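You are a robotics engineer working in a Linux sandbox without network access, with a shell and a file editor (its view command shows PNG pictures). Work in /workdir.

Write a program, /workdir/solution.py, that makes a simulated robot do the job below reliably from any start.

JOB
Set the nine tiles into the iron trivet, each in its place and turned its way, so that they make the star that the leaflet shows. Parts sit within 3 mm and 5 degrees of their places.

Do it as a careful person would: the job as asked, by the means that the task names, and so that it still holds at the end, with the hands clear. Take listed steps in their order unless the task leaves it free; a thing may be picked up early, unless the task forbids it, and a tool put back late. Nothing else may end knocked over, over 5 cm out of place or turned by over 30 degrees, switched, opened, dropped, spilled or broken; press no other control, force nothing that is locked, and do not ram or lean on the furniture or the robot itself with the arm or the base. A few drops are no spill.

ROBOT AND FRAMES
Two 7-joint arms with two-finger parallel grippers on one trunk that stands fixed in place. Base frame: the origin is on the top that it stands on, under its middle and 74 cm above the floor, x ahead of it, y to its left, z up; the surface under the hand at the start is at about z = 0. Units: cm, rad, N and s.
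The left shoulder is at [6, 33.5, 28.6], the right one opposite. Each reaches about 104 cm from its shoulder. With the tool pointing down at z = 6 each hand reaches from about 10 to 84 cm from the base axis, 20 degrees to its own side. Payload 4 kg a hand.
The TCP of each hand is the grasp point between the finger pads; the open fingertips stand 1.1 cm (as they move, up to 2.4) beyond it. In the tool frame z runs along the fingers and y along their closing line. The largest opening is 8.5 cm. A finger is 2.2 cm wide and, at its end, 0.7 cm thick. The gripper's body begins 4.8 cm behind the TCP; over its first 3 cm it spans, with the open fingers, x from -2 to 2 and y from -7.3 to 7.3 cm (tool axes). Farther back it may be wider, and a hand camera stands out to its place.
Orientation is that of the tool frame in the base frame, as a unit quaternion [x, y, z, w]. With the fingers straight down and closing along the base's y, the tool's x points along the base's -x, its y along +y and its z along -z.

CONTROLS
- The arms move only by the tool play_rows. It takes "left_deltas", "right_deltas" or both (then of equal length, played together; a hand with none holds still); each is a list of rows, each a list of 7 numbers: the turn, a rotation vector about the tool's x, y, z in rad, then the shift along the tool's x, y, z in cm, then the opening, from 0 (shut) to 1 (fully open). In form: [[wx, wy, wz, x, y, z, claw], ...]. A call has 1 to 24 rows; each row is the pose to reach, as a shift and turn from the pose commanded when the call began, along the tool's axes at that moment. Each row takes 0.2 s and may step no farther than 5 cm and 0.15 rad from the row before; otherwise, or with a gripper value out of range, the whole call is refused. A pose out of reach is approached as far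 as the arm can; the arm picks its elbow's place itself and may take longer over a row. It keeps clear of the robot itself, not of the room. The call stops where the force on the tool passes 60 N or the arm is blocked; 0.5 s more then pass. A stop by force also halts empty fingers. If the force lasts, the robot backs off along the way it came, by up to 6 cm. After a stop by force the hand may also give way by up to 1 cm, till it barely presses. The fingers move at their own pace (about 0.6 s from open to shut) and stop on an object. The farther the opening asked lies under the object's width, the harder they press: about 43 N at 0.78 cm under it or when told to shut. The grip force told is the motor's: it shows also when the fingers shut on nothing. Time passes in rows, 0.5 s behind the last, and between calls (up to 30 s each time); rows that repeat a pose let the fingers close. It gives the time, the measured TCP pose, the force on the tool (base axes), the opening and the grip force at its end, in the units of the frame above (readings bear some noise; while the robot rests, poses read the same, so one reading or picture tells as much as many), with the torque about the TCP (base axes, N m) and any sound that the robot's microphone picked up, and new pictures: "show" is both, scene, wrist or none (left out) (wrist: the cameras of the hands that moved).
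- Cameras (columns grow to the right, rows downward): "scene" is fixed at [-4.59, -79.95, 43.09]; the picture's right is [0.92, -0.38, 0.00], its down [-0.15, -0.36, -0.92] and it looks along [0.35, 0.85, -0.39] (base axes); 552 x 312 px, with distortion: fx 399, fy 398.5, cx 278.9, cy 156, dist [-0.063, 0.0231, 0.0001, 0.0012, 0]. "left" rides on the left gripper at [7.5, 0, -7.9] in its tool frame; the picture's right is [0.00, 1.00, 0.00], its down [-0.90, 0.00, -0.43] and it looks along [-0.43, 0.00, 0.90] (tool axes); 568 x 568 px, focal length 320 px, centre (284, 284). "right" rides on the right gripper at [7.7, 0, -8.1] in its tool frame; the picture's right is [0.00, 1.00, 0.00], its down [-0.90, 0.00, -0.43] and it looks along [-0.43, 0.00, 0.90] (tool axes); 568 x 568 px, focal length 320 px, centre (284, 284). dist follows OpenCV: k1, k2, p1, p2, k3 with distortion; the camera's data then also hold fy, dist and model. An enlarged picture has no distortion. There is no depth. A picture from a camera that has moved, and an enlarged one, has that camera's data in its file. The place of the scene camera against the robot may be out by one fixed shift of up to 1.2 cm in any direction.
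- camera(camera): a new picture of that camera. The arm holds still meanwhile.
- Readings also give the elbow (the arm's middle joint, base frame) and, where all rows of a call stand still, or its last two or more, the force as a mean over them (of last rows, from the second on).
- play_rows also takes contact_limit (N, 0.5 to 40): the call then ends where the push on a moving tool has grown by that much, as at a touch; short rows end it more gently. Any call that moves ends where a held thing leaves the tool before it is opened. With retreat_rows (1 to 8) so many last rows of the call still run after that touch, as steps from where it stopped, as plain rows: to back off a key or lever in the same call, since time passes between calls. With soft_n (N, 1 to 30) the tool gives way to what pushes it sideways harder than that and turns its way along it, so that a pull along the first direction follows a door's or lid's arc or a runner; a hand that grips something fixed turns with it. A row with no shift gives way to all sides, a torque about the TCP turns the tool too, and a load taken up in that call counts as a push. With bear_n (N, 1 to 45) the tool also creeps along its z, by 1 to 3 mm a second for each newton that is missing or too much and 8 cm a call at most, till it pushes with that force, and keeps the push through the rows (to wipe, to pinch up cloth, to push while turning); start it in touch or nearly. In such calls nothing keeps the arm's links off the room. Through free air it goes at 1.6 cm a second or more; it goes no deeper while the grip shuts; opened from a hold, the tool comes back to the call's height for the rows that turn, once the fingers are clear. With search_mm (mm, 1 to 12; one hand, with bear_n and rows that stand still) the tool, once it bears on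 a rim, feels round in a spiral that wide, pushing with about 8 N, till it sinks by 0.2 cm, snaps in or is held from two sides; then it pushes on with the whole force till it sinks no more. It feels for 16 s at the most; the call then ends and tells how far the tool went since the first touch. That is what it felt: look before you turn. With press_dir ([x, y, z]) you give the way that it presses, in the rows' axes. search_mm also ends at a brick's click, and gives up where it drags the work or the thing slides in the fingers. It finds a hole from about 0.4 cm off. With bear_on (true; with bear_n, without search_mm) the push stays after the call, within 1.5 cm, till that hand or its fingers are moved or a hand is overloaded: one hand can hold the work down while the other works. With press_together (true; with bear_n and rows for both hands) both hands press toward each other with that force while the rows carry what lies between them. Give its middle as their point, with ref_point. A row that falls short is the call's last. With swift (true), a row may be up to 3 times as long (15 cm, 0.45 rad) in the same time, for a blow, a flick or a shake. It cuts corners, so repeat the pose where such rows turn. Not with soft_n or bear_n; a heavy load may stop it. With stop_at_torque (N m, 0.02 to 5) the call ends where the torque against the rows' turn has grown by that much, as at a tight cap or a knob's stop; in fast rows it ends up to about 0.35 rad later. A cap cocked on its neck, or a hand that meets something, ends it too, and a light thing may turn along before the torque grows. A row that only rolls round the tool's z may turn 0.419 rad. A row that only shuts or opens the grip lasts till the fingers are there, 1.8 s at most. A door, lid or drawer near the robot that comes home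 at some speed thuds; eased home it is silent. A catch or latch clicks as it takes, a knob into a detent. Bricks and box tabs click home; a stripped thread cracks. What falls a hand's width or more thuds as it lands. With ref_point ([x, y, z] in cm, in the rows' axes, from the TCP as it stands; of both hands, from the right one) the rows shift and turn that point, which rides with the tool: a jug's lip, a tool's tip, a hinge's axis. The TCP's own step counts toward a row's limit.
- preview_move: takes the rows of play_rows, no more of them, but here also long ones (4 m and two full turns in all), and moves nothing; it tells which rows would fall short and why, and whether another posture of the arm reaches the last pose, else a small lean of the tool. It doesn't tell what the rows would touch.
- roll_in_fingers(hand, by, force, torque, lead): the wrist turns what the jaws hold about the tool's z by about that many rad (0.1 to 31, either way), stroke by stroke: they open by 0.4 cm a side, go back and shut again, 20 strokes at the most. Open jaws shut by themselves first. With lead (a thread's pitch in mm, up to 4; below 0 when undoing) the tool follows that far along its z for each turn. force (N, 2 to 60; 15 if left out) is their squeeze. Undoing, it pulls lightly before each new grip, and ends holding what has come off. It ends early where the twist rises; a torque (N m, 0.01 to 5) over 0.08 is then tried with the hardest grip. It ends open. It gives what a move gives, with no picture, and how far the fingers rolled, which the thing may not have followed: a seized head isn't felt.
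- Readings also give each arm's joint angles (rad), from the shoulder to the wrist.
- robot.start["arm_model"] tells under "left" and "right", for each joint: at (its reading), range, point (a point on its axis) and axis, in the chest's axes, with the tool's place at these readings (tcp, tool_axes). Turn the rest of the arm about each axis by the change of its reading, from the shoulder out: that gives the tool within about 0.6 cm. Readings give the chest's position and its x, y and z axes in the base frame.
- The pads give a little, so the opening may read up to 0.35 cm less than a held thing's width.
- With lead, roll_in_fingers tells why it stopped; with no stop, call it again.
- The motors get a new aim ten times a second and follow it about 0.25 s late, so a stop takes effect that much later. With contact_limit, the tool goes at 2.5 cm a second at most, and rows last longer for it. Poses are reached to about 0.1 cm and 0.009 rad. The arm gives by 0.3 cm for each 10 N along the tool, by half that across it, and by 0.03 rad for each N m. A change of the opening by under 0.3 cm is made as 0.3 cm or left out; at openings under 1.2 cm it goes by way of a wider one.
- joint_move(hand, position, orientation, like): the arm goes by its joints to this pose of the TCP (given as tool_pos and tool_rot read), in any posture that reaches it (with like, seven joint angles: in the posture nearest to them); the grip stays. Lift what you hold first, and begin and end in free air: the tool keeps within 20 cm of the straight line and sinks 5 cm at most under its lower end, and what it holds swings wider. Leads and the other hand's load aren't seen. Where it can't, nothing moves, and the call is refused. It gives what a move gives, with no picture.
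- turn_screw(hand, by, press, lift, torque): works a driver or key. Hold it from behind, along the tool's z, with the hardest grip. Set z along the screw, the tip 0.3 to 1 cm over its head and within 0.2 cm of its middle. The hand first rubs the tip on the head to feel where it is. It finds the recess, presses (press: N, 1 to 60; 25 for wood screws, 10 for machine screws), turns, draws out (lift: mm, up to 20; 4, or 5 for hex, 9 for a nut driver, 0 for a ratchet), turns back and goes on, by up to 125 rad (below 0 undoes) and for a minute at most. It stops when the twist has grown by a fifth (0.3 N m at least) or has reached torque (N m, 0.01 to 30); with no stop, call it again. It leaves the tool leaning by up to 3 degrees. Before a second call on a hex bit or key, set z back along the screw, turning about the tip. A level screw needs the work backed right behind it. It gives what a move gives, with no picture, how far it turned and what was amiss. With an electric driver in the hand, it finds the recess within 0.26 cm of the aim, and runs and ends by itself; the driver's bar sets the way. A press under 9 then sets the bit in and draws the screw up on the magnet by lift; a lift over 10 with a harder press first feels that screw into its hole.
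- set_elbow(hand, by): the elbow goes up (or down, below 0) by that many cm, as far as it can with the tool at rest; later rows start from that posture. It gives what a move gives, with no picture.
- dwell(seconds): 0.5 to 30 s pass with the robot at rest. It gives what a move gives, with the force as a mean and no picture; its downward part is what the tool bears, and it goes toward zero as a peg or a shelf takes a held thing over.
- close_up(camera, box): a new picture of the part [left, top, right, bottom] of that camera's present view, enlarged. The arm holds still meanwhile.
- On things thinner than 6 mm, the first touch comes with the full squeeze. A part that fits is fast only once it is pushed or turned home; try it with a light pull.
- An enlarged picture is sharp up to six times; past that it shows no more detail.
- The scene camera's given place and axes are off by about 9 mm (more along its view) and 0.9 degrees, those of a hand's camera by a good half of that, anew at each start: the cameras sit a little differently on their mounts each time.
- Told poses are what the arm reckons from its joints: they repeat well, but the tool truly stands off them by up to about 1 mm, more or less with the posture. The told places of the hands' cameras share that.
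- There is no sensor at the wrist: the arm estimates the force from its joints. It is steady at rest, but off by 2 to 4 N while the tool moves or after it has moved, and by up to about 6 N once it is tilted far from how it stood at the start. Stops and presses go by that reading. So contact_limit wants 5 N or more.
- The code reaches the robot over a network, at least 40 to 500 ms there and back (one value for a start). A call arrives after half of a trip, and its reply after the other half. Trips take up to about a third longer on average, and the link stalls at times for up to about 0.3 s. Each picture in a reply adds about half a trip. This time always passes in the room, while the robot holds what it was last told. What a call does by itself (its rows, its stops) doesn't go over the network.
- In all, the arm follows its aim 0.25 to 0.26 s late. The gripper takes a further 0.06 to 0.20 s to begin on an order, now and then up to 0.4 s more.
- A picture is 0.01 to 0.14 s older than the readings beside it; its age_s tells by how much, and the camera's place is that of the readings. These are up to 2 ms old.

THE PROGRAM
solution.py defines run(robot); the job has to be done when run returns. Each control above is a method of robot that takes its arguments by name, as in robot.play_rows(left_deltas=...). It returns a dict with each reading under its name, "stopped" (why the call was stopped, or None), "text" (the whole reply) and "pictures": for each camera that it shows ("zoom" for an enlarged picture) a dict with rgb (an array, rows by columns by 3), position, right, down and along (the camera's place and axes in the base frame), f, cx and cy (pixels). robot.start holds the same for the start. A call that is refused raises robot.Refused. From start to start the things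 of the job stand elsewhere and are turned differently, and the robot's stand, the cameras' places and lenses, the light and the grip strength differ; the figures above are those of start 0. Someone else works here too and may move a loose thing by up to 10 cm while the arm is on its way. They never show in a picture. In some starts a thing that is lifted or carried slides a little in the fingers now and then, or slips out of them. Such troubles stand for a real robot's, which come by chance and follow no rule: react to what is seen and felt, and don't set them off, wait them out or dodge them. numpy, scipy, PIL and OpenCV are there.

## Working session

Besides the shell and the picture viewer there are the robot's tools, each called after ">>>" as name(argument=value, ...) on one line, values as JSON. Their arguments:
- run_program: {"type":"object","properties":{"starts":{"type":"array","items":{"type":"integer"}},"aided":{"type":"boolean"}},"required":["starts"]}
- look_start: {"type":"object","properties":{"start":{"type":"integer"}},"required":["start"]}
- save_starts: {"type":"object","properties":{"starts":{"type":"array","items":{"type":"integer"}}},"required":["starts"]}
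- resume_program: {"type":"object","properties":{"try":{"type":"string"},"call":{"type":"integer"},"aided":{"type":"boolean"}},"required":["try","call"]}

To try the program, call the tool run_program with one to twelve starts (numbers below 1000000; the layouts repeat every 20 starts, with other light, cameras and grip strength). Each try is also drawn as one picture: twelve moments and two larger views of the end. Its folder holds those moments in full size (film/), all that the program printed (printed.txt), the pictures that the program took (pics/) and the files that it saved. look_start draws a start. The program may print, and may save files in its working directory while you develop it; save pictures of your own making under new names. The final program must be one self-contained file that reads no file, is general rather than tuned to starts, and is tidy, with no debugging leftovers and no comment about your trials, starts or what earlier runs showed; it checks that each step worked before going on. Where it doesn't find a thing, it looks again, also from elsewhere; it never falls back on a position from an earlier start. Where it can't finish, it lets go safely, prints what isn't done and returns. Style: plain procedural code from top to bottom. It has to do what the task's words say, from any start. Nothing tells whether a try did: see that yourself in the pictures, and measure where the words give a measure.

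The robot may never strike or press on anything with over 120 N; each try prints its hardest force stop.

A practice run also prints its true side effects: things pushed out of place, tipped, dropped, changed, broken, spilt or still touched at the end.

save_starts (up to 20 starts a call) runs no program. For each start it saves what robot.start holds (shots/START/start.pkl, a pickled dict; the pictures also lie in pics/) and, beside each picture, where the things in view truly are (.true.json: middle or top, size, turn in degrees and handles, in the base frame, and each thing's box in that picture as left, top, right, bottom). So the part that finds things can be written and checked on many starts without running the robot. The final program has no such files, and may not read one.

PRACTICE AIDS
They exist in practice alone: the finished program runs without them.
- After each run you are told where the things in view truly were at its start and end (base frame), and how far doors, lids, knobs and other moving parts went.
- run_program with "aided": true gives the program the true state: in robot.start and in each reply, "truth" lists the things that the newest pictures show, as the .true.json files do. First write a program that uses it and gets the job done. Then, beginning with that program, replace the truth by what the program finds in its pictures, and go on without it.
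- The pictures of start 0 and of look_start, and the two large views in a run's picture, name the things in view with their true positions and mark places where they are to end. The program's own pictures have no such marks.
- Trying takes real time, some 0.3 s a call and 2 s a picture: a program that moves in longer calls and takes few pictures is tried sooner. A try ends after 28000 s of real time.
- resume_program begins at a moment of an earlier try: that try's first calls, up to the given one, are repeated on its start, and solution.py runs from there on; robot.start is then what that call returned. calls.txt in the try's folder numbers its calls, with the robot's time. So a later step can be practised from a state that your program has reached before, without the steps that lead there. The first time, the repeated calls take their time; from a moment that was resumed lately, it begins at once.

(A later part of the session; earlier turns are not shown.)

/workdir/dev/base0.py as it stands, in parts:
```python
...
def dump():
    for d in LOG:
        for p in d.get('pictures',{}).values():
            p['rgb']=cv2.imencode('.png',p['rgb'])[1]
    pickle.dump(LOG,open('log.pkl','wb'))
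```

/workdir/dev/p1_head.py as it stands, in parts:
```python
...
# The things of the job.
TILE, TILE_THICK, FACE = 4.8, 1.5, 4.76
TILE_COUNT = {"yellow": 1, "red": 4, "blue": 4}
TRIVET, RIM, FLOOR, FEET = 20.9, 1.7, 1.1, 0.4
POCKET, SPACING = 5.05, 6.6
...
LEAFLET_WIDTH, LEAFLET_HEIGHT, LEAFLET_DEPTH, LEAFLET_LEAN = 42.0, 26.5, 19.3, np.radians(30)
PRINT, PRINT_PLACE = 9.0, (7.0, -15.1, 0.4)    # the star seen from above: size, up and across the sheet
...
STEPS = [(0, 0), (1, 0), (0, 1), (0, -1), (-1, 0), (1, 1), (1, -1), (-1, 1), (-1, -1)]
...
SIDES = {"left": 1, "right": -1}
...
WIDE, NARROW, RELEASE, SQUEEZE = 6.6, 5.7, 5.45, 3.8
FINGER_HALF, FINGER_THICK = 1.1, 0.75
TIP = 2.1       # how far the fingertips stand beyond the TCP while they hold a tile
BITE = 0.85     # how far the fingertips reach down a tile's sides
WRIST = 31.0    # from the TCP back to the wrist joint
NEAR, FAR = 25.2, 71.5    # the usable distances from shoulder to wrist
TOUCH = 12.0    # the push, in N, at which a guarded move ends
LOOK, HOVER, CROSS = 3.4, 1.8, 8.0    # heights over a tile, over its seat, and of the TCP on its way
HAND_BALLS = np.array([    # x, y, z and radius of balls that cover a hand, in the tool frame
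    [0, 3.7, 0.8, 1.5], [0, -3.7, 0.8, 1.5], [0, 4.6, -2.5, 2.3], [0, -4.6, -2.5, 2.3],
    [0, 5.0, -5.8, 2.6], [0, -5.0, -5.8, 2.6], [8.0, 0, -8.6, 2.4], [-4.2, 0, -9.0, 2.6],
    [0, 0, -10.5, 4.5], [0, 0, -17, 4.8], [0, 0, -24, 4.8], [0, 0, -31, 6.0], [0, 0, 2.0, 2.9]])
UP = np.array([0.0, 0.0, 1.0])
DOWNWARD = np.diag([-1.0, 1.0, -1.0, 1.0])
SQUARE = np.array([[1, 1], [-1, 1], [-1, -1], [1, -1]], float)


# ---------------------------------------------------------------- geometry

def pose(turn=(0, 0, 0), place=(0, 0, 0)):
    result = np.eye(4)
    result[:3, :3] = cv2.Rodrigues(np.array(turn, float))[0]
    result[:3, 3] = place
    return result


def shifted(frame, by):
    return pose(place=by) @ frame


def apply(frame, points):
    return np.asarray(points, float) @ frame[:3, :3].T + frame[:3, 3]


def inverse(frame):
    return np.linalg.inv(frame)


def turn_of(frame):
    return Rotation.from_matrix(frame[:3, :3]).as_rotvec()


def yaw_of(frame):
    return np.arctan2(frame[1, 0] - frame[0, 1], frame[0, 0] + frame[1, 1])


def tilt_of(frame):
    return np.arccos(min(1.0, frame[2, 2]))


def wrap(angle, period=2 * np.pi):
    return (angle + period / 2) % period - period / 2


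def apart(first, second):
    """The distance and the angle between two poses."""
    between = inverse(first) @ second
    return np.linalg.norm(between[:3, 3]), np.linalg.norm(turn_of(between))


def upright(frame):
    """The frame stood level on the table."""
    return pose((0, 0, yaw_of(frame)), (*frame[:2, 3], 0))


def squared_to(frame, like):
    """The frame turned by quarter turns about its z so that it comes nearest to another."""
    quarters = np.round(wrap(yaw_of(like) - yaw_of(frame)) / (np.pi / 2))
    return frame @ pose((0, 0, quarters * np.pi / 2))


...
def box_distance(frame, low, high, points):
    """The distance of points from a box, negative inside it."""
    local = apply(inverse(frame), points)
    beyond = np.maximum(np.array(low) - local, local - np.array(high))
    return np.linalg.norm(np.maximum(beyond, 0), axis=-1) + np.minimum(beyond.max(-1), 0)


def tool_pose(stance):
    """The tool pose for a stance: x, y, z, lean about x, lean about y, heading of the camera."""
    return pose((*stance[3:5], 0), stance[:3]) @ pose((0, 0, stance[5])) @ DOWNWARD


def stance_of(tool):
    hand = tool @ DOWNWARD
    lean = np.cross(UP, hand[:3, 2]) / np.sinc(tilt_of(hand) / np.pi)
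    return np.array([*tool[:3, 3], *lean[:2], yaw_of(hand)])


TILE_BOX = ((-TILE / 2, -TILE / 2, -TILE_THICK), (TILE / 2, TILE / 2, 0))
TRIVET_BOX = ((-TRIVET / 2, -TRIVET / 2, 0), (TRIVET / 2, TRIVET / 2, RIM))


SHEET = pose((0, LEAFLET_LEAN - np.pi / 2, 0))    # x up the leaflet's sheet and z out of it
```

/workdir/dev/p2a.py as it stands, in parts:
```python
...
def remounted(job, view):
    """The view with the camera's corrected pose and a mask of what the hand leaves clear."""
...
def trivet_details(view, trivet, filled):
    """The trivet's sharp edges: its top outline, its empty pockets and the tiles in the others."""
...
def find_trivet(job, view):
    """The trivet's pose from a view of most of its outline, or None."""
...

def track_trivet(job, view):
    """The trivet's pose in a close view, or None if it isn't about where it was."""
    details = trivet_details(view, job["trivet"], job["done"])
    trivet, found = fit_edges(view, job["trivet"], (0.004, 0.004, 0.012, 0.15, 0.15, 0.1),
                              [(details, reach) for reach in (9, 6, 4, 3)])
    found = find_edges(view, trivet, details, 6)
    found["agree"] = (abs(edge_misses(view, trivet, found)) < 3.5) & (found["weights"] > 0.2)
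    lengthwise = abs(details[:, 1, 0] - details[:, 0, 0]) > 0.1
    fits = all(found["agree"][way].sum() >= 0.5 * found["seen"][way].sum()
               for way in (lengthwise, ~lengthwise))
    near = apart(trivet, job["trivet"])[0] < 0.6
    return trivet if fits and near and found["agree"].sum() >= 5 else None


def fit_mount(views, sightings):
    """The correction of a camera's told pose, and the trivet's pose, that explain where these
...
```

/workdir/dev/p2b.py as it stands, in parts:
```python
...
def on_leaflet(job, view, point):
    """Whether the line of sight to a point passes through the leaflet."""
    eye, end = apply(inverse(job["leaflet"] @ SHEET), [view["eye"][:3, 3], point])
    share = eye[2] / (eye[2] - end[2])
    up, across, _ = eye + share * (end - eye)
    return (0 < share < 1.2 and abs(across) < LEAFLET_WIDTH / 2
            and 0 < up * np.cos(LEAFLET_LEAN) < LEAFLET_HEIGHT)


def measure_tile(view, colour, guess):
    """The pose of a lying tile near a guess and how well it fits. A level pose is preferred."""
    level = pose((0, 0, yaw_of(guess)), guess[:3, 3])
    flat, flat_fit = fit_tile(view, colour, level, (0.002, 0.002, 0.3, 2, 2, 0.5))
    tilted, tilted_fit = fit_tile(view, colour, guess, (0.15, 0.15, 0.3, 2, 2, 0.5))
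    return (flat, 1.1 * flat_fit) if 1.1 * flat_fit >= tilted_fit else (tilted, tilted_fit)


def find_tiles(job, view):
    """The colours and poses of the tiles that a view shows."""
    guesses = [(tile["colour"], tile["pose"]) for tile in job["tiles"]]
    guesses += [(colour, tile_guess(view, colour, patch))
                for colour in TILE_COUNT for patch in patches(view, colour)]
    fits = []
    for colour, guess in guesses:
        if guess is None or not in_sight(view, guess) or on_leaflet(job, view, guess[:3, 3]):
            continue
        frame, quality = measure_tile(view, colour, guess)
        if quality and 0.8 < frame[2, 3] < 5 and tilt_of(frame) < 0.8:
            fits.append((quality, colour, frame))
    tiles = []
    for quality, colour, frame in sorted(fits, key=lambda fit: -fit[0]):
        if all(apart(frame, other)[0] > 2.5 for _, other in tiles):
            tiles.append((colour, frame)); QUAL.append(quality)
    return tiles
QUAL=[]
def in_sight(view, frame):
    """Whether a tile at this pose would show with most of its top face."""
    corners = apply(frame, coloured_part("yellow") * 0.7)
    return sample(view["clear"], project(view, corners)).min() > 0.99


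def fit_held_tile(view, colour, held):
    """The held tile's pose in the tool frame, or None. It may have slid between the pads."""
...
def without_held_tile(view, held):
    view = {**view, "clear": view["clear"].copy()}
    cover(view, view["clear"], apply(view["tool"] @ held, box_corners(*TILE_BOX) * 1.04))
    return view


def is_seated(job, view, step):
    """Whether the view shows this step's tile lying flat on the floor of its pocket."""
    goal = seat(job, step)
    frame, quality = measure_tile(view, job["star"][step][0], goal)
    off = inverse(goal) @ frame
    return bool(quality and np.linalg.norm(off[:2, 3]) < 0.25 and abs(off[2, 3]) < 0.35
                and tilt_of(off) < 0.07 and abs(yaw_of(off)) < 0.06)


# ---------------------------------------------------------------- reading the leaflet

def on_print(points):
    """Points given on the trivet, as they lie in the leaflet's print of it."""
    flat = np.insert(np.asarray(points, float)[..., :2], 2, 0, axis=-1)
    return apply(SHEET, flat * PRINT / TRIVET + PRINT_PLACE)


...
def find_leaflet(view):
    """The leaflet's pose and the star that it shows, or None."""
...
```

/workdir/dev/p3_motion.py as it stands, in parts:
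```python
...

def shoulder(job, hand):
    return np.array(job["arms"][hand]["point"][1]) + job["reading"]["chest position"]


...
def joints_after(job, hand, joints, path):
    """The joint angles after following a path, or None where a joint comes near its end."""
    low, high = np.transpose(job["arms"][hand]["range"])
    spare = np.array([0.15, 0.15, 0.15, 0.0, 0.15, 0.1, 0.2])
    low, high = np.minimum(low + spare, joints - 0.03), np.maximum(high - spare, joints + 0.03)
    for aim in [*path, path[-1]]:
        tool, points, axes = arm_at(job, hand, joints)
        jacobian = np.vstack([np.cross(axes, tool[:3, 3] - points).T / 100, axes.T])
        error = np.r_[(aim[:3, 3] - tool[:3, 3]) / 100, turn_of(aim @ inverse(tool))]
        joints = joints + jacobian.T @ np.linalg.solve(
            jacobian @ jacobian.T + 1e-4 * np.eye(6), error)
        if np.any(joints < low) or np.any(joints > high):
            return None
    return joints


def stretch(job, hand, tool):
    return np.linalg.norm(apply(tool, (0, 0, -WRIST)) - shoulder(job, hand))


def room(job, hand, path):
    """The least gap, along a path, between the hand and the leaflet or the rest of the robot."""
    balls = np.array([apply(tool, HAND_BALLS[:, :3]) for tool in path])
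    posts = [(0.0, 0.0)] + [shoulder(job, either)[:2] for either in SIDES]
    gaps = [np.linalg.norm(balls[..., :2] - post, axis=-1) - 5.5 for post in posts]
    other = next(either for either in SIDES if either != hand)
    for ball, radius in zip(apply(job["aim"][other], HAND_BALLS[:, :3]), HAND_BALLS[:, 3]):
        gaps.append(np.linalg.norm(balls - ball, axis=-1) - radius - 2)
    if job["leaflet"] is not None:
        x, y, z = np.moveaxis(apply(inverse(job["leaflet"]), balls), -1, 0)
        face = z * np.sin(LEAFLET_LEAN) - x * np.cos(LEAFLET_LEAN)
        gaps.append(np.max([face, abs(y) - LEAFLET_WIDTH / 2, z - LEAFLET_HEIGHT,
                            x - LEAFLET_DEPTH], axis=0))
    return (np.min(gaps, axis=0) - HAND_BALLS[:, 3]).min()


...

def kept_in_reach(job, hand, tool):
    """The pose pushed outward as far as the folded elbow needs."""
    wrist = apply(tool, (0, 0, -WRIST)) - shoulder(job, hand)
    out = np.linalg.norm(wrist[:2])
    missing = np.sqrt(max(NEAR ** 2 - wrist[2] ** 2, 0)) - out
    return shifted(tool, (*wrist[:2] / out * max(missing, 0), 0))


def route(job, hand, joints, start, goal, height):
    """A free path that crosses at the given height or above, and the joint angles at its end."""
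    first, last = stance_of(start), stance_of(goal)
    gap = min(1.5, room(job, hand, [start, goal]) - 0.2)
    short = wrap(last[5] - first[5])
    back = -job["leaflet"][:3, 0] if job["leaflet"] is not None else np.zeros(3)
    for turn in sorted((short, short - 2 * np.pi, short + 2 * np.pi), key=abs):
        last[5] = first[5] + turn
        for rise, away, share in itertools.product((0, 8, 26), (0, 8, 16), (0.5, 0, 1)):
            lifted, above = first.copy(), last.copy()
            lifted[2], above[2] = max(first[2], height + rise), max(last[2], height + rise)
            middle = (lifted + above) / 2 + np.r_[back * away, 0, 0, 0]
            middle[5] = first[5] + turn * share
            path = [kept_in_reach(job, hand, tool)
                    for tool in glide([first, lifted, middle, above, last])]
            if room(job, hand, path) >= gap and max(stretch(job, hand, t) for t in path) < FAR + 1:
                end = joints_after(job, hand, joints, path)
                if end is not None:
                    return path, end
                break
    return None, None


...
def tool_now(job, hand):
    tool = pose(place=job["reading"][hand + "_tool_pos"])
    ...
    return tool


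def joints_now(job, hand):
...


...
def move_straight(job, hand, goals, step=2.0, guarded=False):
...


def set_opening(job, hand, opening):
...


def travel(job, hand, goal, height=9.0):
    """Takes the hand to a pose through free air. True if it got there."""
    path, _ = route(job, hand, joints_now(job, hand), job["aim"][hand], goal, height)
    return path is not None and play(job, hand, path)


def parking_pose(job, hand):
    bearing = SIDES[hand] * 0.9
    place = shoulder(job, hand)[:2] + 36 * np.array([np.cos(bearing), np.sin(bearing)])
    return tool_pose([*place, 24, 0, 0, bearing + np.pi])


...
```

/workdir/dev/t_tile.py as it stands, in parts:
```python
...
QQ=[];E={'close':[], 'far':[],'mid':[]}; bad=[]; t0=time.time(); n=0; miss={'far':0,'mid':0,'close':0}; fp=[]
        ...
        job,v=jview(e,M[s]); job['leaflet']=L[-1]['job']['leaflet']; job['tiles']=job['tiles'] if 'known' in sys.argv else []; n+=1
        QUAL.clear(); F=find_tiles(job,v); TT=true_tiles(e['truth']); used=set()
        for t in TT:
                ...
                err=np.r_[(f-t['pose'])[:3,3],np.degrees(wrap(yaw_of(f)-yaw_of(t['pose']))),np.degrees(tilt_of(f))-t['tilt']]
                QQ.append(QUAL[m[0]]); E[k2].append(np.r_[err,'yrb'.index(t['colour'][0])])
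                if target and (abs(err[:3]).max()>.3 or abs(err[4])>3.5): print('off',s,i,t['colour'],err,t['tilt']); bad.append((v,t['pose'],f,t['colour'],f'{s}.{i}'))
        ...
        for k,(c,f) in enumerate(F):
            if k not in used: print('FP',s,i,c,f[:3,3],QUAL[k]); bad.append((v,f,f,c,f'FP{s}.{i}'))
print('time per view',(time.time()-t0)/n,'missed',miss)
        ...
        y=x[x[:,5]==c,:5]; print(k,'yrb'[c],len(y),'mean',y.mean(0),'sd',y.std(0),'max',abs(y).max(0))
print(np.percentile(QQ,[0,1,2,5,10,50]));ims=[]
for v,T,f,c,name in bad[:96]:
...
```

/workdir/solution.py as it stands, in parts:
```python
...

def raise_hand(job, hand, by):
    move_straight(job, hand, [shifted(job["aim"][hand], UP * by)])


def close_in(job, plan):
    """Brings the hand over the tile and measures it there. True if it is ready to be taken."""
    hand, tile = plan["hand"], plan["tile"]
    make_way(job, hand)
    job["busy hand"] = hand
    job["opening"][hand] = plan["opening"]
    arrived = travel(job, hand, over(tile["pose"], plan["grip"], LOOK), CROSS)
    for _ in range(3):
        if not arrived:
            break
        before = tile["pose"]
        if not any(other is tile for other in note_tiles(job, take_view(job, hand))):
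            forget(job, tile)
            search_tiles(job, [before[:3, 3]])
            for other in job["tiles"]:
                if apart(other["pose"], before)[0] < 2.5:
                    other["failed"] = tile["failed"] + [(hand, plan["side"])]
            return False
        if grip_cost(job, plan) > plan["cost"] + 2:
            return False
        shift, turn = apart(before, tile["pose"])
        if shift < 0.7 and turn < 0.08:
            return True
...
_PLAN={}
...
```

```bash
cd /workdir/dev; cp p3_motion.py p3_old.txt; cp p4_task.py p4_old.txt; python - <<'EOF'
s=open('p1_head.py').read()
s=s.replace("4.8, 1.5, 4.76","4.8, 1.5, 4.77")
s=s.replace('''WRIST = 31.0    # from the TCP back to the wrist joint
''','''WRIST, FOREARM, UPPER_ARM = 31.0, 31.4, 42.1    # from the TCP back to wrist, elbow and shoulder
''').replace("LOOK, HOVER, CROSS = 3.4, 1.8, 8.0","LOOK, HOVER, CROSS = 3.4, 1.8, 7.2")
s=s.replace('''SQUARE = np.array([[1, 1], [-1, 1], [-1, -1], [1, -1]], float)
''','''SQUARE = np.array([[1, 1], [-1, 1], [-1, -1], [1, -1]], float)
TILE_BOX = ((-TILE / 2, -TILE / 2, -TILE_THICK), (TILE / 2, TILE / 2, 0))
TRIVET_BOX = ((-TRIVET / 2, -TRIVET / 2, 0), (TRIVET / 2, TRIVET / 2, RIM))
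''')
i=s.index('\n\nTILE_BOX = ((-TILE / 2, -TILE / 2, -TILE_THICK), (TILE / 2, TILE / 2, 0))\nTRIVET_BOX = ((-TRIVET / 2, -TRIVET / 2, 0), (TRIVET / 2, TRIVET / 2, RIM))\n\n\nSHEET')
s=s[:i]+'''

def sheet_of(leaflet):
    """The frame with x up the leaflet's sheet and z out of it."""
    return leaflet @ pose((0, LEAFLET_LEAN - np.pi / 2, 0))


'''
open('p1_head.py','w').write(s)

s=open('p2b.py').read()
s=s.replace('inverse(job["leaflet"] @ SHEET)','inverse(sheet_of(job["leaflet"]))').replace("apply(SHEET, flat","apply(sheet_of(np.eye(4)), flat")
s=s.replace("if quality and 0.8 < frame[2, 3] < 5 and tilt_of(frame) < 0.8:","if quality > 0.64 and 0.8 < frame[2, 3] < 5 and tilt_of(frame) < 0.8:")
s=s.replace("; QUAL.append(quality)","").replace("QUAL=[]\n","").replace("for quality, colour, frame in sorted(fits","for _, colour, frame in sorted(fits")
old=s[s.index('def is_seated'):s.index('# ---------------------------------------------------------------- reading the leaflet')]
new='''def is_seated(job, view, step):
    """Whether this step's tile lies flat on the floor of its pocket; None if it doesn't show."""
    goal = seat(job, step)
    frame, quality = measure_tile(view, job["star"][step][0], goal)
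    if quality < 0.64:
        return None
    off = inverse(goal) @ frame
    return bool(np.linalg.norm(off[:2, 3]) < 0.3 and abs(off[2, 3]) < 0.35
                and tilt_of(off) < 0.07 and abs(yaw_of(off)) < 0.06)


'''
s=s.replace(old,new); open('p2b.py','w').write(s)
s=open('t_tile.py').read()
s=s.replace("QUAL.clear(); ","").replace(",QUAL[k])",")").replace("QQ.append(QUAL[m[0]]); ","").replace("print(np.percentile(QQ,[0,1,2,5,10,50]));",""); open('t_tile.py','w').write(s)

s=open('p3_motion.py').read()
s=s.replace('''    spare = np.array([0.15, 0.15, 0.15, 0.0, 0.15, 0.1, 0.2])
    low, high = np.minimum(low + spare, joints - 0.03), np.maximum(high - spare, joints + 0.03)
''','''    if joints[1] > 0:
        low[1] = -0.13    # the upper arm must not tip over behind the shoulder
    spare = np.array([0.15, 0.15, 0.15, 0.0, 0.15, 0.1, 0.2])
    low, high = np.minimum(low + spare, joints - 0.03), np.maximum(high - spare, joints + 0.03)
''')
s=s.replace('''    other = next(either for either in SIDES if either != hand)
    for ball, radius in zip(apply(job["aim"][other], HAND_BALLS[:, :3]), HAND_BALLS[:, 3]):
''','''    others = apply(job["aim"][other_hand(hand)], HAND_BALLS[:, :3])
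    for ball, radius in zip(others, HAND_BALLS[:, 3]):
''')
s=s.replace("face = z * np.sin(LEAFLET_LEAN) - x * np.cos(LEAFLET_LEAN)","face = z * np.sin(LEAFLET_LEAN) - x * np.cos(LEAFLET_LEAN) - PRINT_PLACE[2]")
s=s.replace('''def shoulder(job, hand):''','''def other_hand(hand):
    return "left" if hand == "right" else "right"


def shoulder(job, hand):''')
s=s.replace('''def stretch(job, hand, tool):
    return np.linalg.norm(apply(tool, (0, 0, -WRIST)) - shoulder(job, hand))
''','''def wrist_of(job, hand, tool):
    """The way from the shoulder to the wrist."""
    return apply(tool, (0, 0, -WRIST)) - shoulder(job, hand)


def stretch(job, hand, tool):
    return np.linalg.norm(wrist_of(job, hand, tool))


def winding(job, hand, tool):
    """The camera's heading counted from the arm's own; the wrist can't turn through zero."""
    out = wrist_of(job, hand, tool)
    return (stance_of(tool)[5] - np.arctan2(out[1], out[0])) % (2 * np.pi)
''')
old=s[s.index('def kept_in_reach'):s.index('def route')]
new='''def kept_in_reach(job, hand, tool):
    """The pose pushed outward as far as the folded elbow and the raised upper arm need."""
    wrist = wrist_of(job, hand, tool)
    out = np.linalg.norm(wrist[:2])
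    least = max(np.sqrt(max(NEAR ** 2 - wrist[2] ** 2, 0)),
                np.sqrt(max(FOREARM ** 2 - (wrist[2] - UPPER_ARM) ** 2, 0)) + 5)
    return shifted(tool, (*wrist[:2] / out * max(least - out, 0), 0))


'''
s=s.replace(old,new)
old=s[s.index('def parking_pose'):]
new='''def raise_hand(job, hand, by):
    move_straight(job, hand, [shifted(job["aim"][hand], UP * by)], 3.0)


def raise_elbow(job, hand):
    """Brings an elbow that has drifted to one side back over the arm, where it has most room."""
    across = np.cross(UP, wrist_of(job, hand, tool_now(job, hand)))
    elbow = job["reading"][hand + "_elbow"] - shoulder(job, hand)
    if abs(elbow @ across) > 6 * np.linalg.norm(across):
        job["reading"].update(job["robot"].set_elbow(hand=hand, by=20))
        job["aim"][hand] = tool_now(job, hand)


def parking_pose(job, hand):
    bearing = SIDES[hand] * 0.6
    place = shoulder(job, hand)[:2] + 42 * np.array([np.cos(bearing), np.sin(bearing)])
    return tool_pose([*place, 33, 0, 0, bearing + np.pi])


def park(job, hand):
    if apart(job["aim"][hand], parking_pose(job, hand))[0] > 3:
        raise_elbow(job, hand)
        travel(job, hand, parking_pose(job, hand), 16)


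'''
s=s.replace(old,new); open('p3_motion.py','w').write(s)
EOF
cat > p4_task.py <<'EOF'
# ---------------------------------------------------------------- looking round

def take_view(job, hand):
    reply = job["robot"].camera(camera=hand)
    job["reading"].update(reply)
    return make_view(job, hand, reply["pictures"][hand])


def heading_of(view):
    return stance_of(view["tool"])[5]


def look_at(job, hand, spot, height, unlike=None):
    """A view of a spot on the table, from another side than a given view; None if out of reach."""
    park(job, other_hand(hand))
    raise_elbow(job, hand)
    now = winding(job, hand, job["aim"][hand])
    options = []
    for heading, ahead in itertools.product(np.arange(0, 2 * np.pi, np.pi / 8), (0, 6, 12)):
        back = (0.2 * height - 5 + ahead) * np.array([np.cos(heading), np.sin(heading)])
        tool = tool_pose([*(spot[:2] - back), height, 0, 0, heading])
        wound = winding(job, hand, tool)
        if (apart(tool, kept_in_reach(job, hand, tool))[0] < 0.1 and stretch(job, hand, tool) < FAR
                and room(job, hand, [tool]) > 1.5 and 0.3 < wound < 2 * np.pi - 0.3
                and (unlike is None or abs(wrap(heading - heading_of(unlike))) > 1.8)):
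            options.append((abs(wound - now) + 0.5 * ahead, tool))
    for _, tool in sorted(options, key=lambda option: option[0])[:6]:
        if travel(job, hand, tool, max(height, 10)):
            return take_view(job, hand)
    return None


def look_with_either(job, spot, height, unlike=None):
    """The same with the hand that reaches the spot best, or else with the other."""
    def awkward(hand):
        return abs(np.linalg.norm((spot - shoulder(job, hand))[:2]) - 36)

    for hand in sorted(job["hands"], key=awkward):
        if np.linalg.norm((spot - shoulder(job, hand))[:2]) < 75:
            view = look_at(job, hand, spot, height, unlike)
            if view:
                return view
    return None


def search_spots(job):
    """Spots that cover the table within reach, those near the trivet first."""
    middle = job["trivet"][:3, 3] if job["trivet"] is not None else np.array([30.0, 0, 0])
    spots = [np.array([x, y, 0.0]) for x in (20, 40, 60) for y in (-46, -23, 0, 23, 46)]
    return sorted(spots, key=lambda spot: np.linalg.norm(spot - middle))


def find_layout(job):
    """Finds the trivet, the leaflet and its star from high above, and returns the views taken."""
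    for hand in SIDES:
        raise_hand(job, hand, max(36 - job["aim"][hand][2, 3], 2))
    views = []
    for hand, side in SIDES.items():
        travel(job, hand, tool_pose([40, 15 * side, 43, 0, 0.08, 0]), 36)
        views.append(take_view(job, hand))
    further = (look_with_either(job, spot, 34) for spot in search_spots(job) * 2)
    for view in itertools.chain(views[::-1], filter(None, further)):
        if job["trivet"] is None:
            job["trivet"] = find_trivet(job, view)
        if job["leaflet"] is None:
            job["leaflet"], job["star"] = find_leaflet(view) or (None, None)
        if job["trivet"] is not None and job["leaflet"] is not None:
            job["trivet"] = upright(squared_to(job["trivet"], job["leaflet"]))
            return views
    raise RuntimeError("the trivet or the leaflet can't be found")


def find_trivet_again(job):
    """Finds the trivet anew, wherever it has got to, and returns the view that shows it."""
    view = None
    looks = [(job["trivet"][:3, 3], height) for height in (17, 17, 28, 28)]
    for spot, height in looks + [(spot, 34) for spot in search_spots(job)]:
        view = look_with_either(job, spot, height, view)
        trivet = find_trivet(job, view) if view else None
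        if trivet is not None:
            job["trivet"] = upright(trivet)
            return view
    raise RuntimeError("the trivet can't be found again")


def calibrate(job, overview):
    """Learns how a hand's camera sits on its mount from three views of the trivet, and
    returns the views. The hand is left out of the job if they can't be had."""
    hand = overview["hand"]
    views, sightings = [], []
    view = overview
    for _ in range(7):
        trivet = find_trivet(job, view) if view else None
        if trivet is not None:
            job["trivet"] = upright(trivet)
            views.append(view)
            sightings.append(trivet)
            fit = fit_mount(views[-3:], sightings[-3:]) if len(views) > 2 else None
            if fit is not None:
                job["mount"][hand], job["trivet"] = fit
                return views
        elif view and view is not overview:
            find_trivet_again(job)
        view = look_at(job, hand, job["trivet"][:3, 3], 17, view)
    job["hands"].remove(hand)
    return []


def get_bearings(job):
    """Finds the trivet, the leaflet and the tiles, and corrects the cameras' poses."""
    views = find_layout(job)
    for overview in list(views):
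        views += calibrate(job, overview)[1:]
    if not job["hands"]:
        raise RuntimeError("neither camera can be checked against the trivet")
    views = [remounted(job, view) for view in views if view["hand"] in job["hands"]]
    for leaflet, star in filter(None, map(find_leaflet, views)):
        if star == job["star"]:
            job["leaflet"] = leaflet
            break
    for view in views:
        note_tiles(job, view)
    sides = [apply(inverse(job["trivet"]), tile["pose"][:3, 3])[1] for tile in job["tiles"]]
    emptier = -1 if np.sum(np.sign(sides)) >= 0 else 1
    search_tiles(job, [apply(job["trivet"], (3, way * 24, 0)) for way in (emptier, -emptier)])


# ---------------------------------------------------------------- keeping track of the tiles

def seat(job, step):
    """The pose of the tile that is set at this step."""
    place = (step[0] * SPACING, step[1] * SPACING, FLOOR + TILE_THICK)
    return job["trivet"] @ pose((0, 0, job["star"][step][1]), place)


def missing(job, colour):
    """How many tiles of a colour are neither set nor in the list of loose ones."""
    colours = [tile["colour"] for tile in job["tiles"]]
    colours += [job["star"][step][0] for step in job["done"]]
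    return TILE_COUNT[colour] - colours.count(colour)


def among(tile, tiles):
    return any(other is tile for other in tiles)


def forget(job, tile):
    job["tiles"] = [other for other in job["tiles"] if other is not tile]


def note_tiles(job, view):
    """Enters the loose tiles that a view shows in the list of tiles, and returns them."""
    seen = []
    for colour, frame in find_tiles(job, view):
        if any(apart(frame, seat(job, step))[0] < 1.3 for step in job["done"]):
            continue
        distance = np.linalg.norm(frame[:3, 3] - view["eye"][:3, 3])
        known = [tile for tile in job["tiles"] if tile["colour"] == colour
                 and apart(frame, tile["pose"])[0] < 2.5 and not among(tile, seen)]
        if known:
            tile = known[0]
            if colour == "yellow":
                frame = squared_to(frame, tile["pose"])
            shift, turn = apart(frame, tile["pose"])
            if distance < max(tile["seen from"], 18) or shift > 1.2 or turn > 0.35:
                tile.update({"pose": frame, "seen from": distance})
        else:
            tile = {"colour": colour, "pose": frame, "seen from": distance}
            job["tiles"].append(tile)
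        seen.append(tile)
    for tile in job["tiles"]:
        if (missing(job, tile["colour"]) < 0 and in_sight(view, tile["pose"])
                and not among(tile, seen)):
            forget(job, tile)
    return seen


def search_tiles(job, spots):
    """Looks at one spot after another, from two sides, for as long as a tile is missing."""
    for spot in spots:
        view = None
        for _ in range(2):
            if all(missing(job, colour) <= 0 for colour in TILE_COUNT):
                return
            view = look_with_either(job, spot, 20, view)
            if view:
                note_tiles(job, view)


# ---------------------------------------------------------------- choosing a grip

def grip_pose(side, lean):
    """The tool's pose in the frame of the tile that it holds."""
    depth = BITE - FINGER_HALF * abs(np.sin(lean))
    return (pose((0, 0, side * np.pi / 2)) @ pose((0, lean, 0), (0, 0, -depth))
            @ DOWNWARD @ pose(place=(0, 0, -TIP)))


def over(frame, grip, height):
    return shifted(frame @ grip, UP * height)


def goal_of(job, plan):
    return seat(job, plan["step"]) @ pose((0, 0, plan["quarters"] * np.pi / 2))


def fingertip_points(tool, opening):
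    across = np.array([opening / 2, opening / 2 + FINGER_THICK])
    return apply(tool, list(itertools.product(np.linspace(-FINGER_HALF, FINGER_HALF, 5),
                                              np.r_[across, -across], (TIP, TIP - 0.7))))


def finger_room(job, tile, tool, opening):
    """The gap between the open fingertips and the trivet or the other tiles."""
    points = fingertip_points(tool, opening)
    others = [other["pose"] for other in job["tiles"] if other is not tile]
    others += [seat(job, step) for step in job["done"]]
    gaps = [box_distance(other, *TILE_BOX, points).min() for other in others]
    return min(gaps + [box_distance(job["trivet"], *TRIVET_BOX, points).min() + 0.35])


def note_failure(job, plan):
    job["failures"].append(plan["tile"]["pose"] @ plan["grip"])


def grip_cost(job, plan):
    """How awkward a plan is; infinite if it can't be done."""
    hand, tile = plan["hand"], plan["tile"]
    take, put = tile["pose"] @ plan["grip"], goal_of(job, plan) @ plan["grip"]
    stretches = [stretch(job, hand, shifted(tool, UP * up))
                 for tool in (take, put) for up in (0, 4)]
    if min(stretches) < NEAR - 0.2 or max(stretches) > FAR:
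        return np.inf
    gap = room(job, hand, [take, put])
    fingers = finger_room(job, tile, take, plan["opening"])
    if gap < 0.3 or fingers < 0.15:
        return np.inf
    winds = np.array([winding(job, hand, tool) for tool in (job["aim"][hand], take, put)])
    failures = [apart(failed, take) for failed in job["failures"]]
    on_trivet = box_distance(job["trivet"], *TRIVET_BOX, tile["pose"][:3, 3]) < 2.5
    return (6 * abs(plan["lean"]) + 0.15 * max(max(stretches) - 55, 0) + max(2 - gap, 0)
            + 3 * max(0.7 - fingers, 0) + 1.0 * (plan["opening"] == NARROW)
            + 0.5 * (hand != job["busy hand"]) + 0.15 * abs(np.diff(winds)).sum()
            + 3 * np.maximum(abs(winds[1:] - np.pi) - 2.6, 0).sum() + 5 * (not on_trivet)
            + sum(1 + 3 * (turn < 0.8) for shift, turn in failures if shift < 2.5))


def choose_plan(job, hand, step, any_turn):
    """The easiest way for a hand to bring a tile to this step's pocket, or None."""
    other = other_hand(hand)
    job = {**job, "aim": {**job["aim"], other: parking_pose(job, other)}}
    colour = job["star"][step][0]
    in_the_way = [tile for tile in job["tiles"] if apart(tile["pose"], seat(job, step))[0] < 5.6]
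    tiles = [tile for tile in job["tiles"] if tile["colour"] == colour
             and all(other is tile for other in in_the_way)]
    turns = range(4) if any_turn or colour == "yellow" else [0]
    plans = []
    for tile, side, quarters, opening in itertools.product(tiles, range(4), turns, (WIDE, NARROW)):
        options = [{"tile": tile, "hand": hand, "step": step, "quarters": quarters, "lean": lean,
                    "opening": opening, "grip": grip_pose(side, lean)} for lean in LEANS]
        costed = ({**plan, "cost": grip_cost(job, plan)} for plan in options)
        plans += itertools.islice((plan for plan in costed if plan["cost"] < np.inf), 2)
    for plan in sorted(plans, key=lambda plan: plan["cost"])[:16]:
        take = over(plan["tile"]["pose"], plan["grip"], LOOK)
        put = over(goal_of(job, plan), plan["grip"], HOVER)
        path, joints = route(job, hand, joints_now(job, hand), job["aim"][hand], take, CROSS)
        if path and route(job, hand, joints, take, put, CROSS)[0]:
            return plan
    return None


def next_plan(job):
    """A plan for the first open step that can be done, or None. A tile that can't be turned
    its way in one grip goes into its pocket turned otherwise, to be taken anew there."""
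    for hand in job["hands"]:
        raise_elbow(job, hand)
    for step, any_turn in itertools.product(STEPS, (False, True)):
        if step not in job["done"]:
            plans = [choose_plan(job, hand, step, any_turn) for hand in job["hands"]]
            if any(plans):
                return min(filter(None, plans), key=lambda plan: plan["cost"])
    return None


# ---------------------------------------------------------------- setting a tile

def holding(job, hand):
    return (job["opening"][hand] == SQUEEZE
            and abs(job["reading"][hand + "_gripper_width"] - TILE) < 0.35)


def close_in(job, plan):
    """Brings the hand over the tile and measures it there. True if it is ready to be taken."""
    hand, tile = plan["hand"], plan["tile"]
    park(job, other_hand(hand))
    job["busy hand"] = hand
    job["opening"][hand] = plan["opening"]
    for _ in range(3):
        before = tile["pose"]
        if not approach(job, hand, over(before, plan["grip"], LOOK)):
            break
        if not among(tile, note_tiles(job, take_view(job, hand))):
            forget(job, tile)
            search_tiles(job, [before[:3, 3]])
            break
        if grip_cost(job, plan) > plan["cost"] + 2:
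            return False
        shift, turn = apart(before, tile["pose"])
        if shift < 0.7 and turn < 0.08:
            return True
    note_failure(job, plan)
    return False


def pick_up(job, plan):
    """Takes the measured tile by two sides and lifts it. True if the fingers closed on it."""
    hand, tile = plan["hand"], plan["tile"]
    take = tile["pose"] @ plan["grip"]
    above = tile["pose"] @ pose(place=(0, 0, 1.8)) @ plan["grip"]
    move_straight(job, hand, [above])
    move_straight(job, hand, [take], 0.5, guarded=True)
    if apart(tool_now(job, hand), take)[0] < 0.45:
        set_opening(job, hand, SQUEEZE)
        if holding(job, hand):
            forget(job, tile)
            move_straight(job, hand, [above, over(tile["pose"], plan["grip"], LOOK)], 1.0)
            return True
        set_opening(job, hand, plan["opening"])
    note_failure(job, plan)
    raise_hand(job, hand, LOOK + 1)
    return False


def line_up(job, plan):
    """Holds the tile just over its pocket; returns the tool pose that seats it, or None."""
    hand = plan["hand"]
    for _ in range(5):
        hover = over(goal_of(job, plan), inverse(plan["held"]), HOVER)
        if not (holding(job, hand) and approach(job, hand, hover) and holding(job, hand)):
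            break
        view = take_view(job, hand)
        held = fit_held_tile(view, plan["tile"]["colour"], plan["held"])
        plan["held"] = plan["held"] if held is None else held
        trivet = track_trivet(job, without_held_tile(view, plan["held"]))
        if trivet is not None:
            job["trivet"] = upright(trivet)
        elif not job["trivet found anew"]:
            break
        put = goal_of(job, plan) @ inverse(plan["held"])
        shift, turn = apart(view["tool"], shifted(put, UP * HOVER))
        if shift < 0.5 and turn < 0.05:
            return put
    return None


def put_in(job, plan):
    """Lowers the held tile into its pocket, trying a little to the side if it meets the rim.
    True if it went all the way down."""
    hand = plan["hand"]
    plan["held"] = inverse(plan["grip"])
    for nudge in [(0, 0), (0, 0), *SQUARE * 0.2]:
        put = line_up(job, plan)
        if put is None:
            break
        lowest = fingertip_points(put, TILE)[:, 2].min()
        put = shifted(put, job["trivet"][:3, :2] @ nudge + UP * max(-0.08, RIM + 0.05 - lowest))
        move_straight(job, hand, [shifted(put, UP * 0.95)])
        move_straight(job, hand, [put], 0.25, guarded=True)
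        if tool_now(job, hand)[2, 3] < put[2, 3] + 0.3:
            return True
        raise_hand(job, hand, HOVER - 0.5)
    return False


def let_go(job, hand):
    """Opens the fingers a little, draws them off and returns the spot that they were over."""
    spot = apply(tool_now(job, hand), (0, 0, TIP))
    set_opening(job, hand, RELEASE)
    raise_hand(job, hand, LOOK + 0.5)
    return spot


def lower_to_touch(job, hand):
    tool = job["aim"][hand]
    move_straight(job, hand, [shifted(tool, UP * (2.2 - tool[2, 3]))], 0.4, guarded=True)


def check_seat(job, view, step):
    """Counts the step as done if its tile lies flat in its pocket, with more looks if need be."""
    for look in range(3):
        if look or view is None:
            view = look_with_either(job, seat(job, step)[:3, 3], 9 + 3 * look, view)
        if view is None:
            continue
        trivet = track_trivet(job, view, [step])
        if trivet is not None:
            job["trivet"] = upright(trivet)
        if is_seated(job, view, step):
            job["tiles"] = [tile for tile in job["tiles"]
                            if apart(tile["pose"], seat(job, step))[0] > 2.5]
            job["done"].append(step)
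            return
        if any(apart(tile["pose"], seat(job, step))[0] < 4 for tile in note_tiles(job, view)):
            return


def carry(job, plan):
    """Brings the held tile into its pocket, or else back to where it lay."""
    hand, tile = plan["hand"], plan["tile"]
    lowered = put_in(job, plan)
    job["trivet found anew"] = False
    if lowered:
        spot = let_go(job, hand)
        check_seat(job, take_view(job, hand), plan["step"])
    elif holding(job, hand):
        note_failure(job, plan)
        approach(job, hand, over(tile["pose"], plan["grip"], HOVER))
        lower_to_touch(job, hand)
        spot = let_go(job, hand)
        note_tiles(job, take_view(job, hand))
        find_trivet_again(job)
        job["trivet found anew"] = True
    else:
        print(f"A {tile['colour']} tile slipped out of the fingers and is looked for.")
        spot = let_go(job, hand)
        note_tiles(job, take_view(job, hand))
    if plan["step"] not in job["done"]:
        search_tiles(job, [spot])


def check_star(job):
    """Looks over the whole trivet, and opens the steps again whose tiles don't sit."""
    view = find_trivet_again(job)
    for step in STEPS:
        if not is_seated(job, view, step):
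            job["done"].remove(step)
            check_seat(job, None, step)


def set_tiles(job):
    spots, view = search_spots(job) * 2, None
    for _ in range(80):
        if len(job["done"]) == len(STEPS):
            check_star(job)
            if len(job["done"]) == len(STEPS):
                return
        plan = next_plan(job)
        if plan is not None:
            if close_in(job, plan) and pick_up(job, plan):
                carry(job, plan)
        elif spots:
            view = look_with_either(job, spots.pop(0), 22, view)
            if view:
                note_tiles(job, view)
        else:
            raise RuntimeError("the other tiles can't be found or can't be gripped")
    raise RuntimeError("the tiles don't stay in their pockets")


def run(robot):
    job = {"robot": robot, "reading": dict(robot.start), "arms": robot.start["arm_model"],
           "hands": list(SIDES), "busy hand": "right", "opening": dict.fromkeys(SIDES, WIDE),
           "mount": dict.fromkeys(SIDES, np.eye(4)), "leaflet": None, "star": None,
           "trivet": None, "trivet found anew": False, "tiles": [], "done": [], "failures": []}
    job["aim"] = {hand: tool_now(job, hand) for hand in SIDES}
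    try:
        get_bearings(job)
        set_tiles(job)
        print("All nine tiles sit in the trivet.")
    except (RuntimeError, robot.Refused) as trouble:
        print(f"Not finished: {trouble}. Tiles not set: {len(STEPS) - len(job['done'])}.")
    for hand in SIDES:
        if holding(job, hand):
            lower_to_touch(job, hand)
            let_go(job, hand)
        park(job, hand)
EOF
python - <<'EOF'
s=open('/workdir/dev/p1_head.py').read()
s=s.replace('''TOUCH = 12.0''','''LEANS = (0, 0.1, -0.1, 0.2, -0.2, 0.3, -0.3, 0.4, -0.4, 0.5, -0.5)    # of the hand over a tile
TOUCH = 12.0''');open('/workdir/dev/p1_head.py','w').write(s)
s=open('/workdir/dev/p3_motion.py').read()
s=s.replace('''def raise_hand(''','''def approach(job, hand, goal):
    """Takes the hand to a pose low over the table, directly if it is nearly there."""
    distance, angle = apart(job["aim"][hand], goal)
    if distance < 2 and angle < 0.5:
        return move_straight(job, hand, [goal])
    return travel(job, hand, goal, CROSS)


def raise_hand(''').replace("def travel(job, hand, goal, height=9.0):","def travel(job, hand, goal, height):")
open('/workdir/dev/p3_motion.py','w').write(s)
s=open('/workdir/dev/p2a.py').read()
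s=s.replace('''def track_trivet(job, view):
    """The trivet's pose in a close view, or None if it isn't about where it was."""
    details = trivet_details(view, job["trivet"], job["done"])''','''def track_trivet(job, view, just_set=()):
    """The trivet's pose in a close view, or None if it isn't about where it was."""
    details = trivet_details(view, job["trivet"], [*job["done"], *just_set])''')
open('/workdir/dev/p2a.py','w').write(s)
EOF
cat > hooks.py <<'EOF'


# ================= development hooks =================
import pickle as _pickle, sys as _sys, time as _time, traceback as _tb, copy as _copy
import builtins as _b
_DBG=open('dbg.txt','w')
def print(*a,**k):
    _b.print(*a,**k,file=_DBG); _DBG.flush()
    if a and isinstance(a[0],str) and not a[0].startswith((' ','PLAN','STEP')) or (a and 'FAIL' in str(a[0])): _b.print(*a,**k)
np.set_printoptions(precision=2,suppress=True,linewidth=200)
_LOG=[]; _PLAN={}
_make_view=make_view
def make_view(job,hand,picture):
    names=[]; f=_sys._getframe(1)
    while f and len(names)<6: names.append(f.f_code.co_name); f=f.f_back
    names=[n for n in names if n not in ('take_view','look_with_either')]
    p=dict(picture); p['rgb']=cv2.imencode('.png',p['rgb'])[1]
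    st={k:_copy.deepcopy(v) for k,v in job.items() if k not in ('robot','reading')}
    st['reading']={k:v for k,v in job['reading'].items() if k not in ('pictures','text','arm_model')}
    _LOG.append(dict(tag=names,hand=hand,pic=p,truth=job['reading'].get('truth'),job=st,plan=_copy.deepcopy(_PLAN.get('plan')),step=(_PLAN.get('plan') or {}).get('step')))
    print('  view',len(_LOG)-1,hand,names[:2],'t',job['reading']['t'],stance_of(tool_now(job,hand)),'tiles',len(job['tiles']),'done',len(job['done']))
    return _make_view(job,hand,picture)
_next=next_plan
def next_plan(job):
    t0=_time.process_time(); p=_next(job); _PLAN['plan']=p
    if p: print('PLAN',p['step'],p['tile']['colour'],p['tile']['pose'][:3,3],'tilt %.0f'%np.degrees(tilt_of(p['tile']['pose'])),p['hand'],'q',p['quarters'],'lean',p['lean'],p['opening'],'cost %.1f'%p['cost'],'cpu %.1f'%(_time.process_time()-t0))
    else: print('PLANFAIL none',[(t['colour'],t['pose'][:3,3]) for t in job['tiles']])
    return p
_play=play
def play(job,hand,path,guarded=False):
    ok=_play(job,hand,path,guarded); r=job['reading']
    if not ok or guarded: print('  play' if ok else '  PLAYFAIL',_sys._getframe(2).f_code.co_name,hand,'guarded' if guarded else '',tool_now(job,hand)[:3,3],'err',(tool_now(job,hand)-path[-1])[:3,3],'F',r[hand+'_wrist_force'],'w',r[hand+'_gripper_width'],'q',r[hand+'_joint angles'],'t',r['t'],(r['stopped'] or '')[:150], '' if ok or r['stopped'] else r['text'][:300])
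    return ok
_travel=travel
def travel(job,hand,goal,*a):
    ok=_travel(job,hand,goal,*a)
    if not ok: print('  TRAVELFAIL',hand,_sys._getframe(1).f_code.co_name,stance_of(job['aim'][hand]),stance_of(goal),joints_now(job,hand))
    return ok
_elbow=raise_elbow
def raise_elbow(job,hand):
    q,t,T=joints_now(job,hand),job['reading']['t'],tool_now(job,hand); _elbow(job,hand)
    if job['reading']['t']!=t: print('  elbow',hand,q,'->',joints_now(job,hand),'dt %.1f'%(job['reading']['t']-t),'moved',np.array(apart(T,tool_now(job,hand))),job['reading']['stopped'])
def _watch(name,show):
    f=globals()[name]
    def w(*a,**k):
        r=f(*a,**k); bad=r is None or r is False
        print('  '+name+('FAIL' if bad else ''),'view',len(_LOG)-1,r if bad else show(r,*a)); return r
    globals()[name]=w
_watch('find_trivet',lambda r,*a:(r[:3,3],round(np.degrees(yaw_of(r)),1)))
_watch('track_trivet',lambda r,job,*a:((r-job['trivet'])[:3,3],round(np.degrees(wrap(yaw_of(r)-yaw_of(job['trivet']))),1)))
_watch('fit_mount',lambda r,*a:(r[0][:3,3],np.degrees(turn_of(r[0])),r[1][:2,3],round(np.degrees(yaw_of(r[1])),1)))
_watch('fit_held_tile',lambda r,v,c,h:((r-h)[:3,3],np.degrees(turn_of(r@inverse(h)))))
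_watch('find_leaflet',lambda r,*a:(r[0][:2,3],round(np.degrees(yaw_of(r[0])),1)))
_watch('is_seated',lambda r,job,v,step:step)
_watch('close_in',lambda r,job,plan:(plan['tile']['pose'][:3,3],round(np.degrees(tilt_of(plan['tile']['pose'])),1)))
_watch('pick_up',lambda r,*a:'')
_run=run
def run(robot):
    try: _run(robot)
    finally:
        _pickle.dump(_LOG,open('log.pkl','wb')); print('cpu %.0f'%_time.process_time(),'views',len(_LOG))
EOF
cat > build.sh <<'EOF'
#!/bin/bash
cd /workdir/dev
python - "$@" <<'PY'
import sys
parts=[open(f).read().strip('\n') for f in ('p1_head.py','p2a.py','p2b.py','p3_motion.py','p4_task.py')]
s='\n\n\n'.join(parts)+'\n'
for extra in sys.argv[1:]: s+=open(extra).read()
open('/workdir/solution.py','w').write(s); compile(s,'solution','exec'); print(len(s.splitlines()),'lines')
PY
EOF
chmod +x build.sh; ./build.sh hooks.py; python -m pyflakes /workdir/solution.py 2>&1 | head
```

```text
1362 lines
python3.13: No module named pyflakes
```

>>> run_program(starts=[16,18], aided=true)

```text
start 16: the program ran to its end; ended at 267 s after 161 calls; force stops 0; side effects: none; picture: runs/013_start16/film.png
truly, at the start (base frame, cm): iron trivet middle [26.5, 0.0, 0.9], turned -90.0 degrees; centre tile middle [34.8, -21.9, 1.6], turned 150.0 degrees; star point tile middle [22.0, 29.6, 1.6], turned 4.0 degrees; corner tile middle [22.0, 20.4, 1.6], turned -93.0 degrees; star point tile middle [29.9, 17.0, 1.6], turned -16.0 degrees; corner tile middle [20.8, -42.1, 0.8], turned 58.0 degrees; star point tile middle [20.2, -20.4, 1.6], turned -88.0 degrees; corner tile middle [33.5, 26.5, 1.6], turned 28.0 degrees; star point tile middle [33.6, -29.6, 1.6], turned -177.0 degrees; corner tile middle [40.0, -31.3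, 1.6], turned -179.0 degrees; star trivet leaflet middle [54.0, 1.8, 13.3], turned -88.0 degrees; left tile board middle [27.0, 25.0, 0.4], turned -90.0 degrees; right tile board middle [29.0, -25.0, 0.4], turned -90.0 degrees
truly, at the end (base frame, cm): iron trivet middle [26.5, 0.0, 0.9], turned -90.0 degrees; centre tile middle [26.5, 0.0, 1.9], turned 180.0 degrees; star point tile middle [19.8, 0.0, 1.9], turned 90.0 degrees; corner tile middle [33.1, -6.6, 1.9], turned 90.0 degrees; star point tile middle [26.6, 6.6, 1.9], turned 0.0 degrees; corner tile middle [19.8, -6.6, 1.9], turned 0.0 degrees; star point tile middle [26.5, -6.6, 1.9], turned 180.0 degrees; corner tile middle [20.0, 6.5, 1.9], turned -90.0 degrees; star point tile middle [33.2, 0.0, 1.9], turned -90.0 degrees; corner tile middle [33.1, 6.6, 1.9], turned -180.0 degrees
All nine tiles sit in the trivet.
cpu 8 views 34

start 18: the program ran to its end; ended at 289 s after 159 calls; force stops 0; side effects: none; picture: runs/013_start18/film.png
truly, at the start (base frame, cm): iron trivet middle [26.5, 0.0, 0.9], turned -90.0 degrees; centre tile middle [29.0, -20.4, 1.6], turned -87.0 degrees; star point tile middle [22.0, 29.6, 1.6], turned 4.0 degrees; corner tile middle [24.7, 15.6, 1.6], turned -74.0 degrees; star point tile middle [23.6, 22.7, 1.6], turned -84.0 degrees; corner tile middle [22.5, -35.8, 1.3], turned -145.0 degrees; star point tile middle [40.3, -29.0, 1.6], turned 179.0 degrees; corner tile middle [29.5, 31.5, 1.6], turned -18.0 degrees; star point tile middle [32.1, -27.8, 1.6], turned -158.0 degrees; corner tile middle [37.8, -20.4, 1.6], turned 178.0 degrees; star trivet leaflet middle [50.4, 9.0, 13.3], turned -96.0 degrees; right tile board middle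 [29.0, -25.0, 0.4], turned -90.0 degrees; left tile board middle [27.0, 25.0, 0.4], turned -90.0 degrees
truly, at the end (base frame, cm): iron trivet middle [26.5, 0.0, 0.9], turned -90.0 degrees; centre tile middle [26.5, 0.0, 1.9], turned -90.0 degrees; star point tile middle [19.9, 0.0, 1.9], turned 90.0 degrees; corner tile middle [33.1, -6.6, 1.9], turned 90.0 degrees; star point tile middle [26.5, -6.6, 1.9], turned -180.0 degrees; corner tile middle [19.9, -6.5, 1.9], turned 0.0 degrees; star point tile middle [26.6, 6.6, 1.9], turned 0.0 degrees; corner tile middle [19.9, 6.6, 1.9], turned -90.0 degrees; star point tile middle [33.0, 0.0, 1.9], turned -90.0 degrees; corner tile middle [33.1, 6.5, 1.9], turned -180.0 degrees
  close_inFAIL view 28 False
All nine tiles sit in the trivet.
cpu 10 views 36
```

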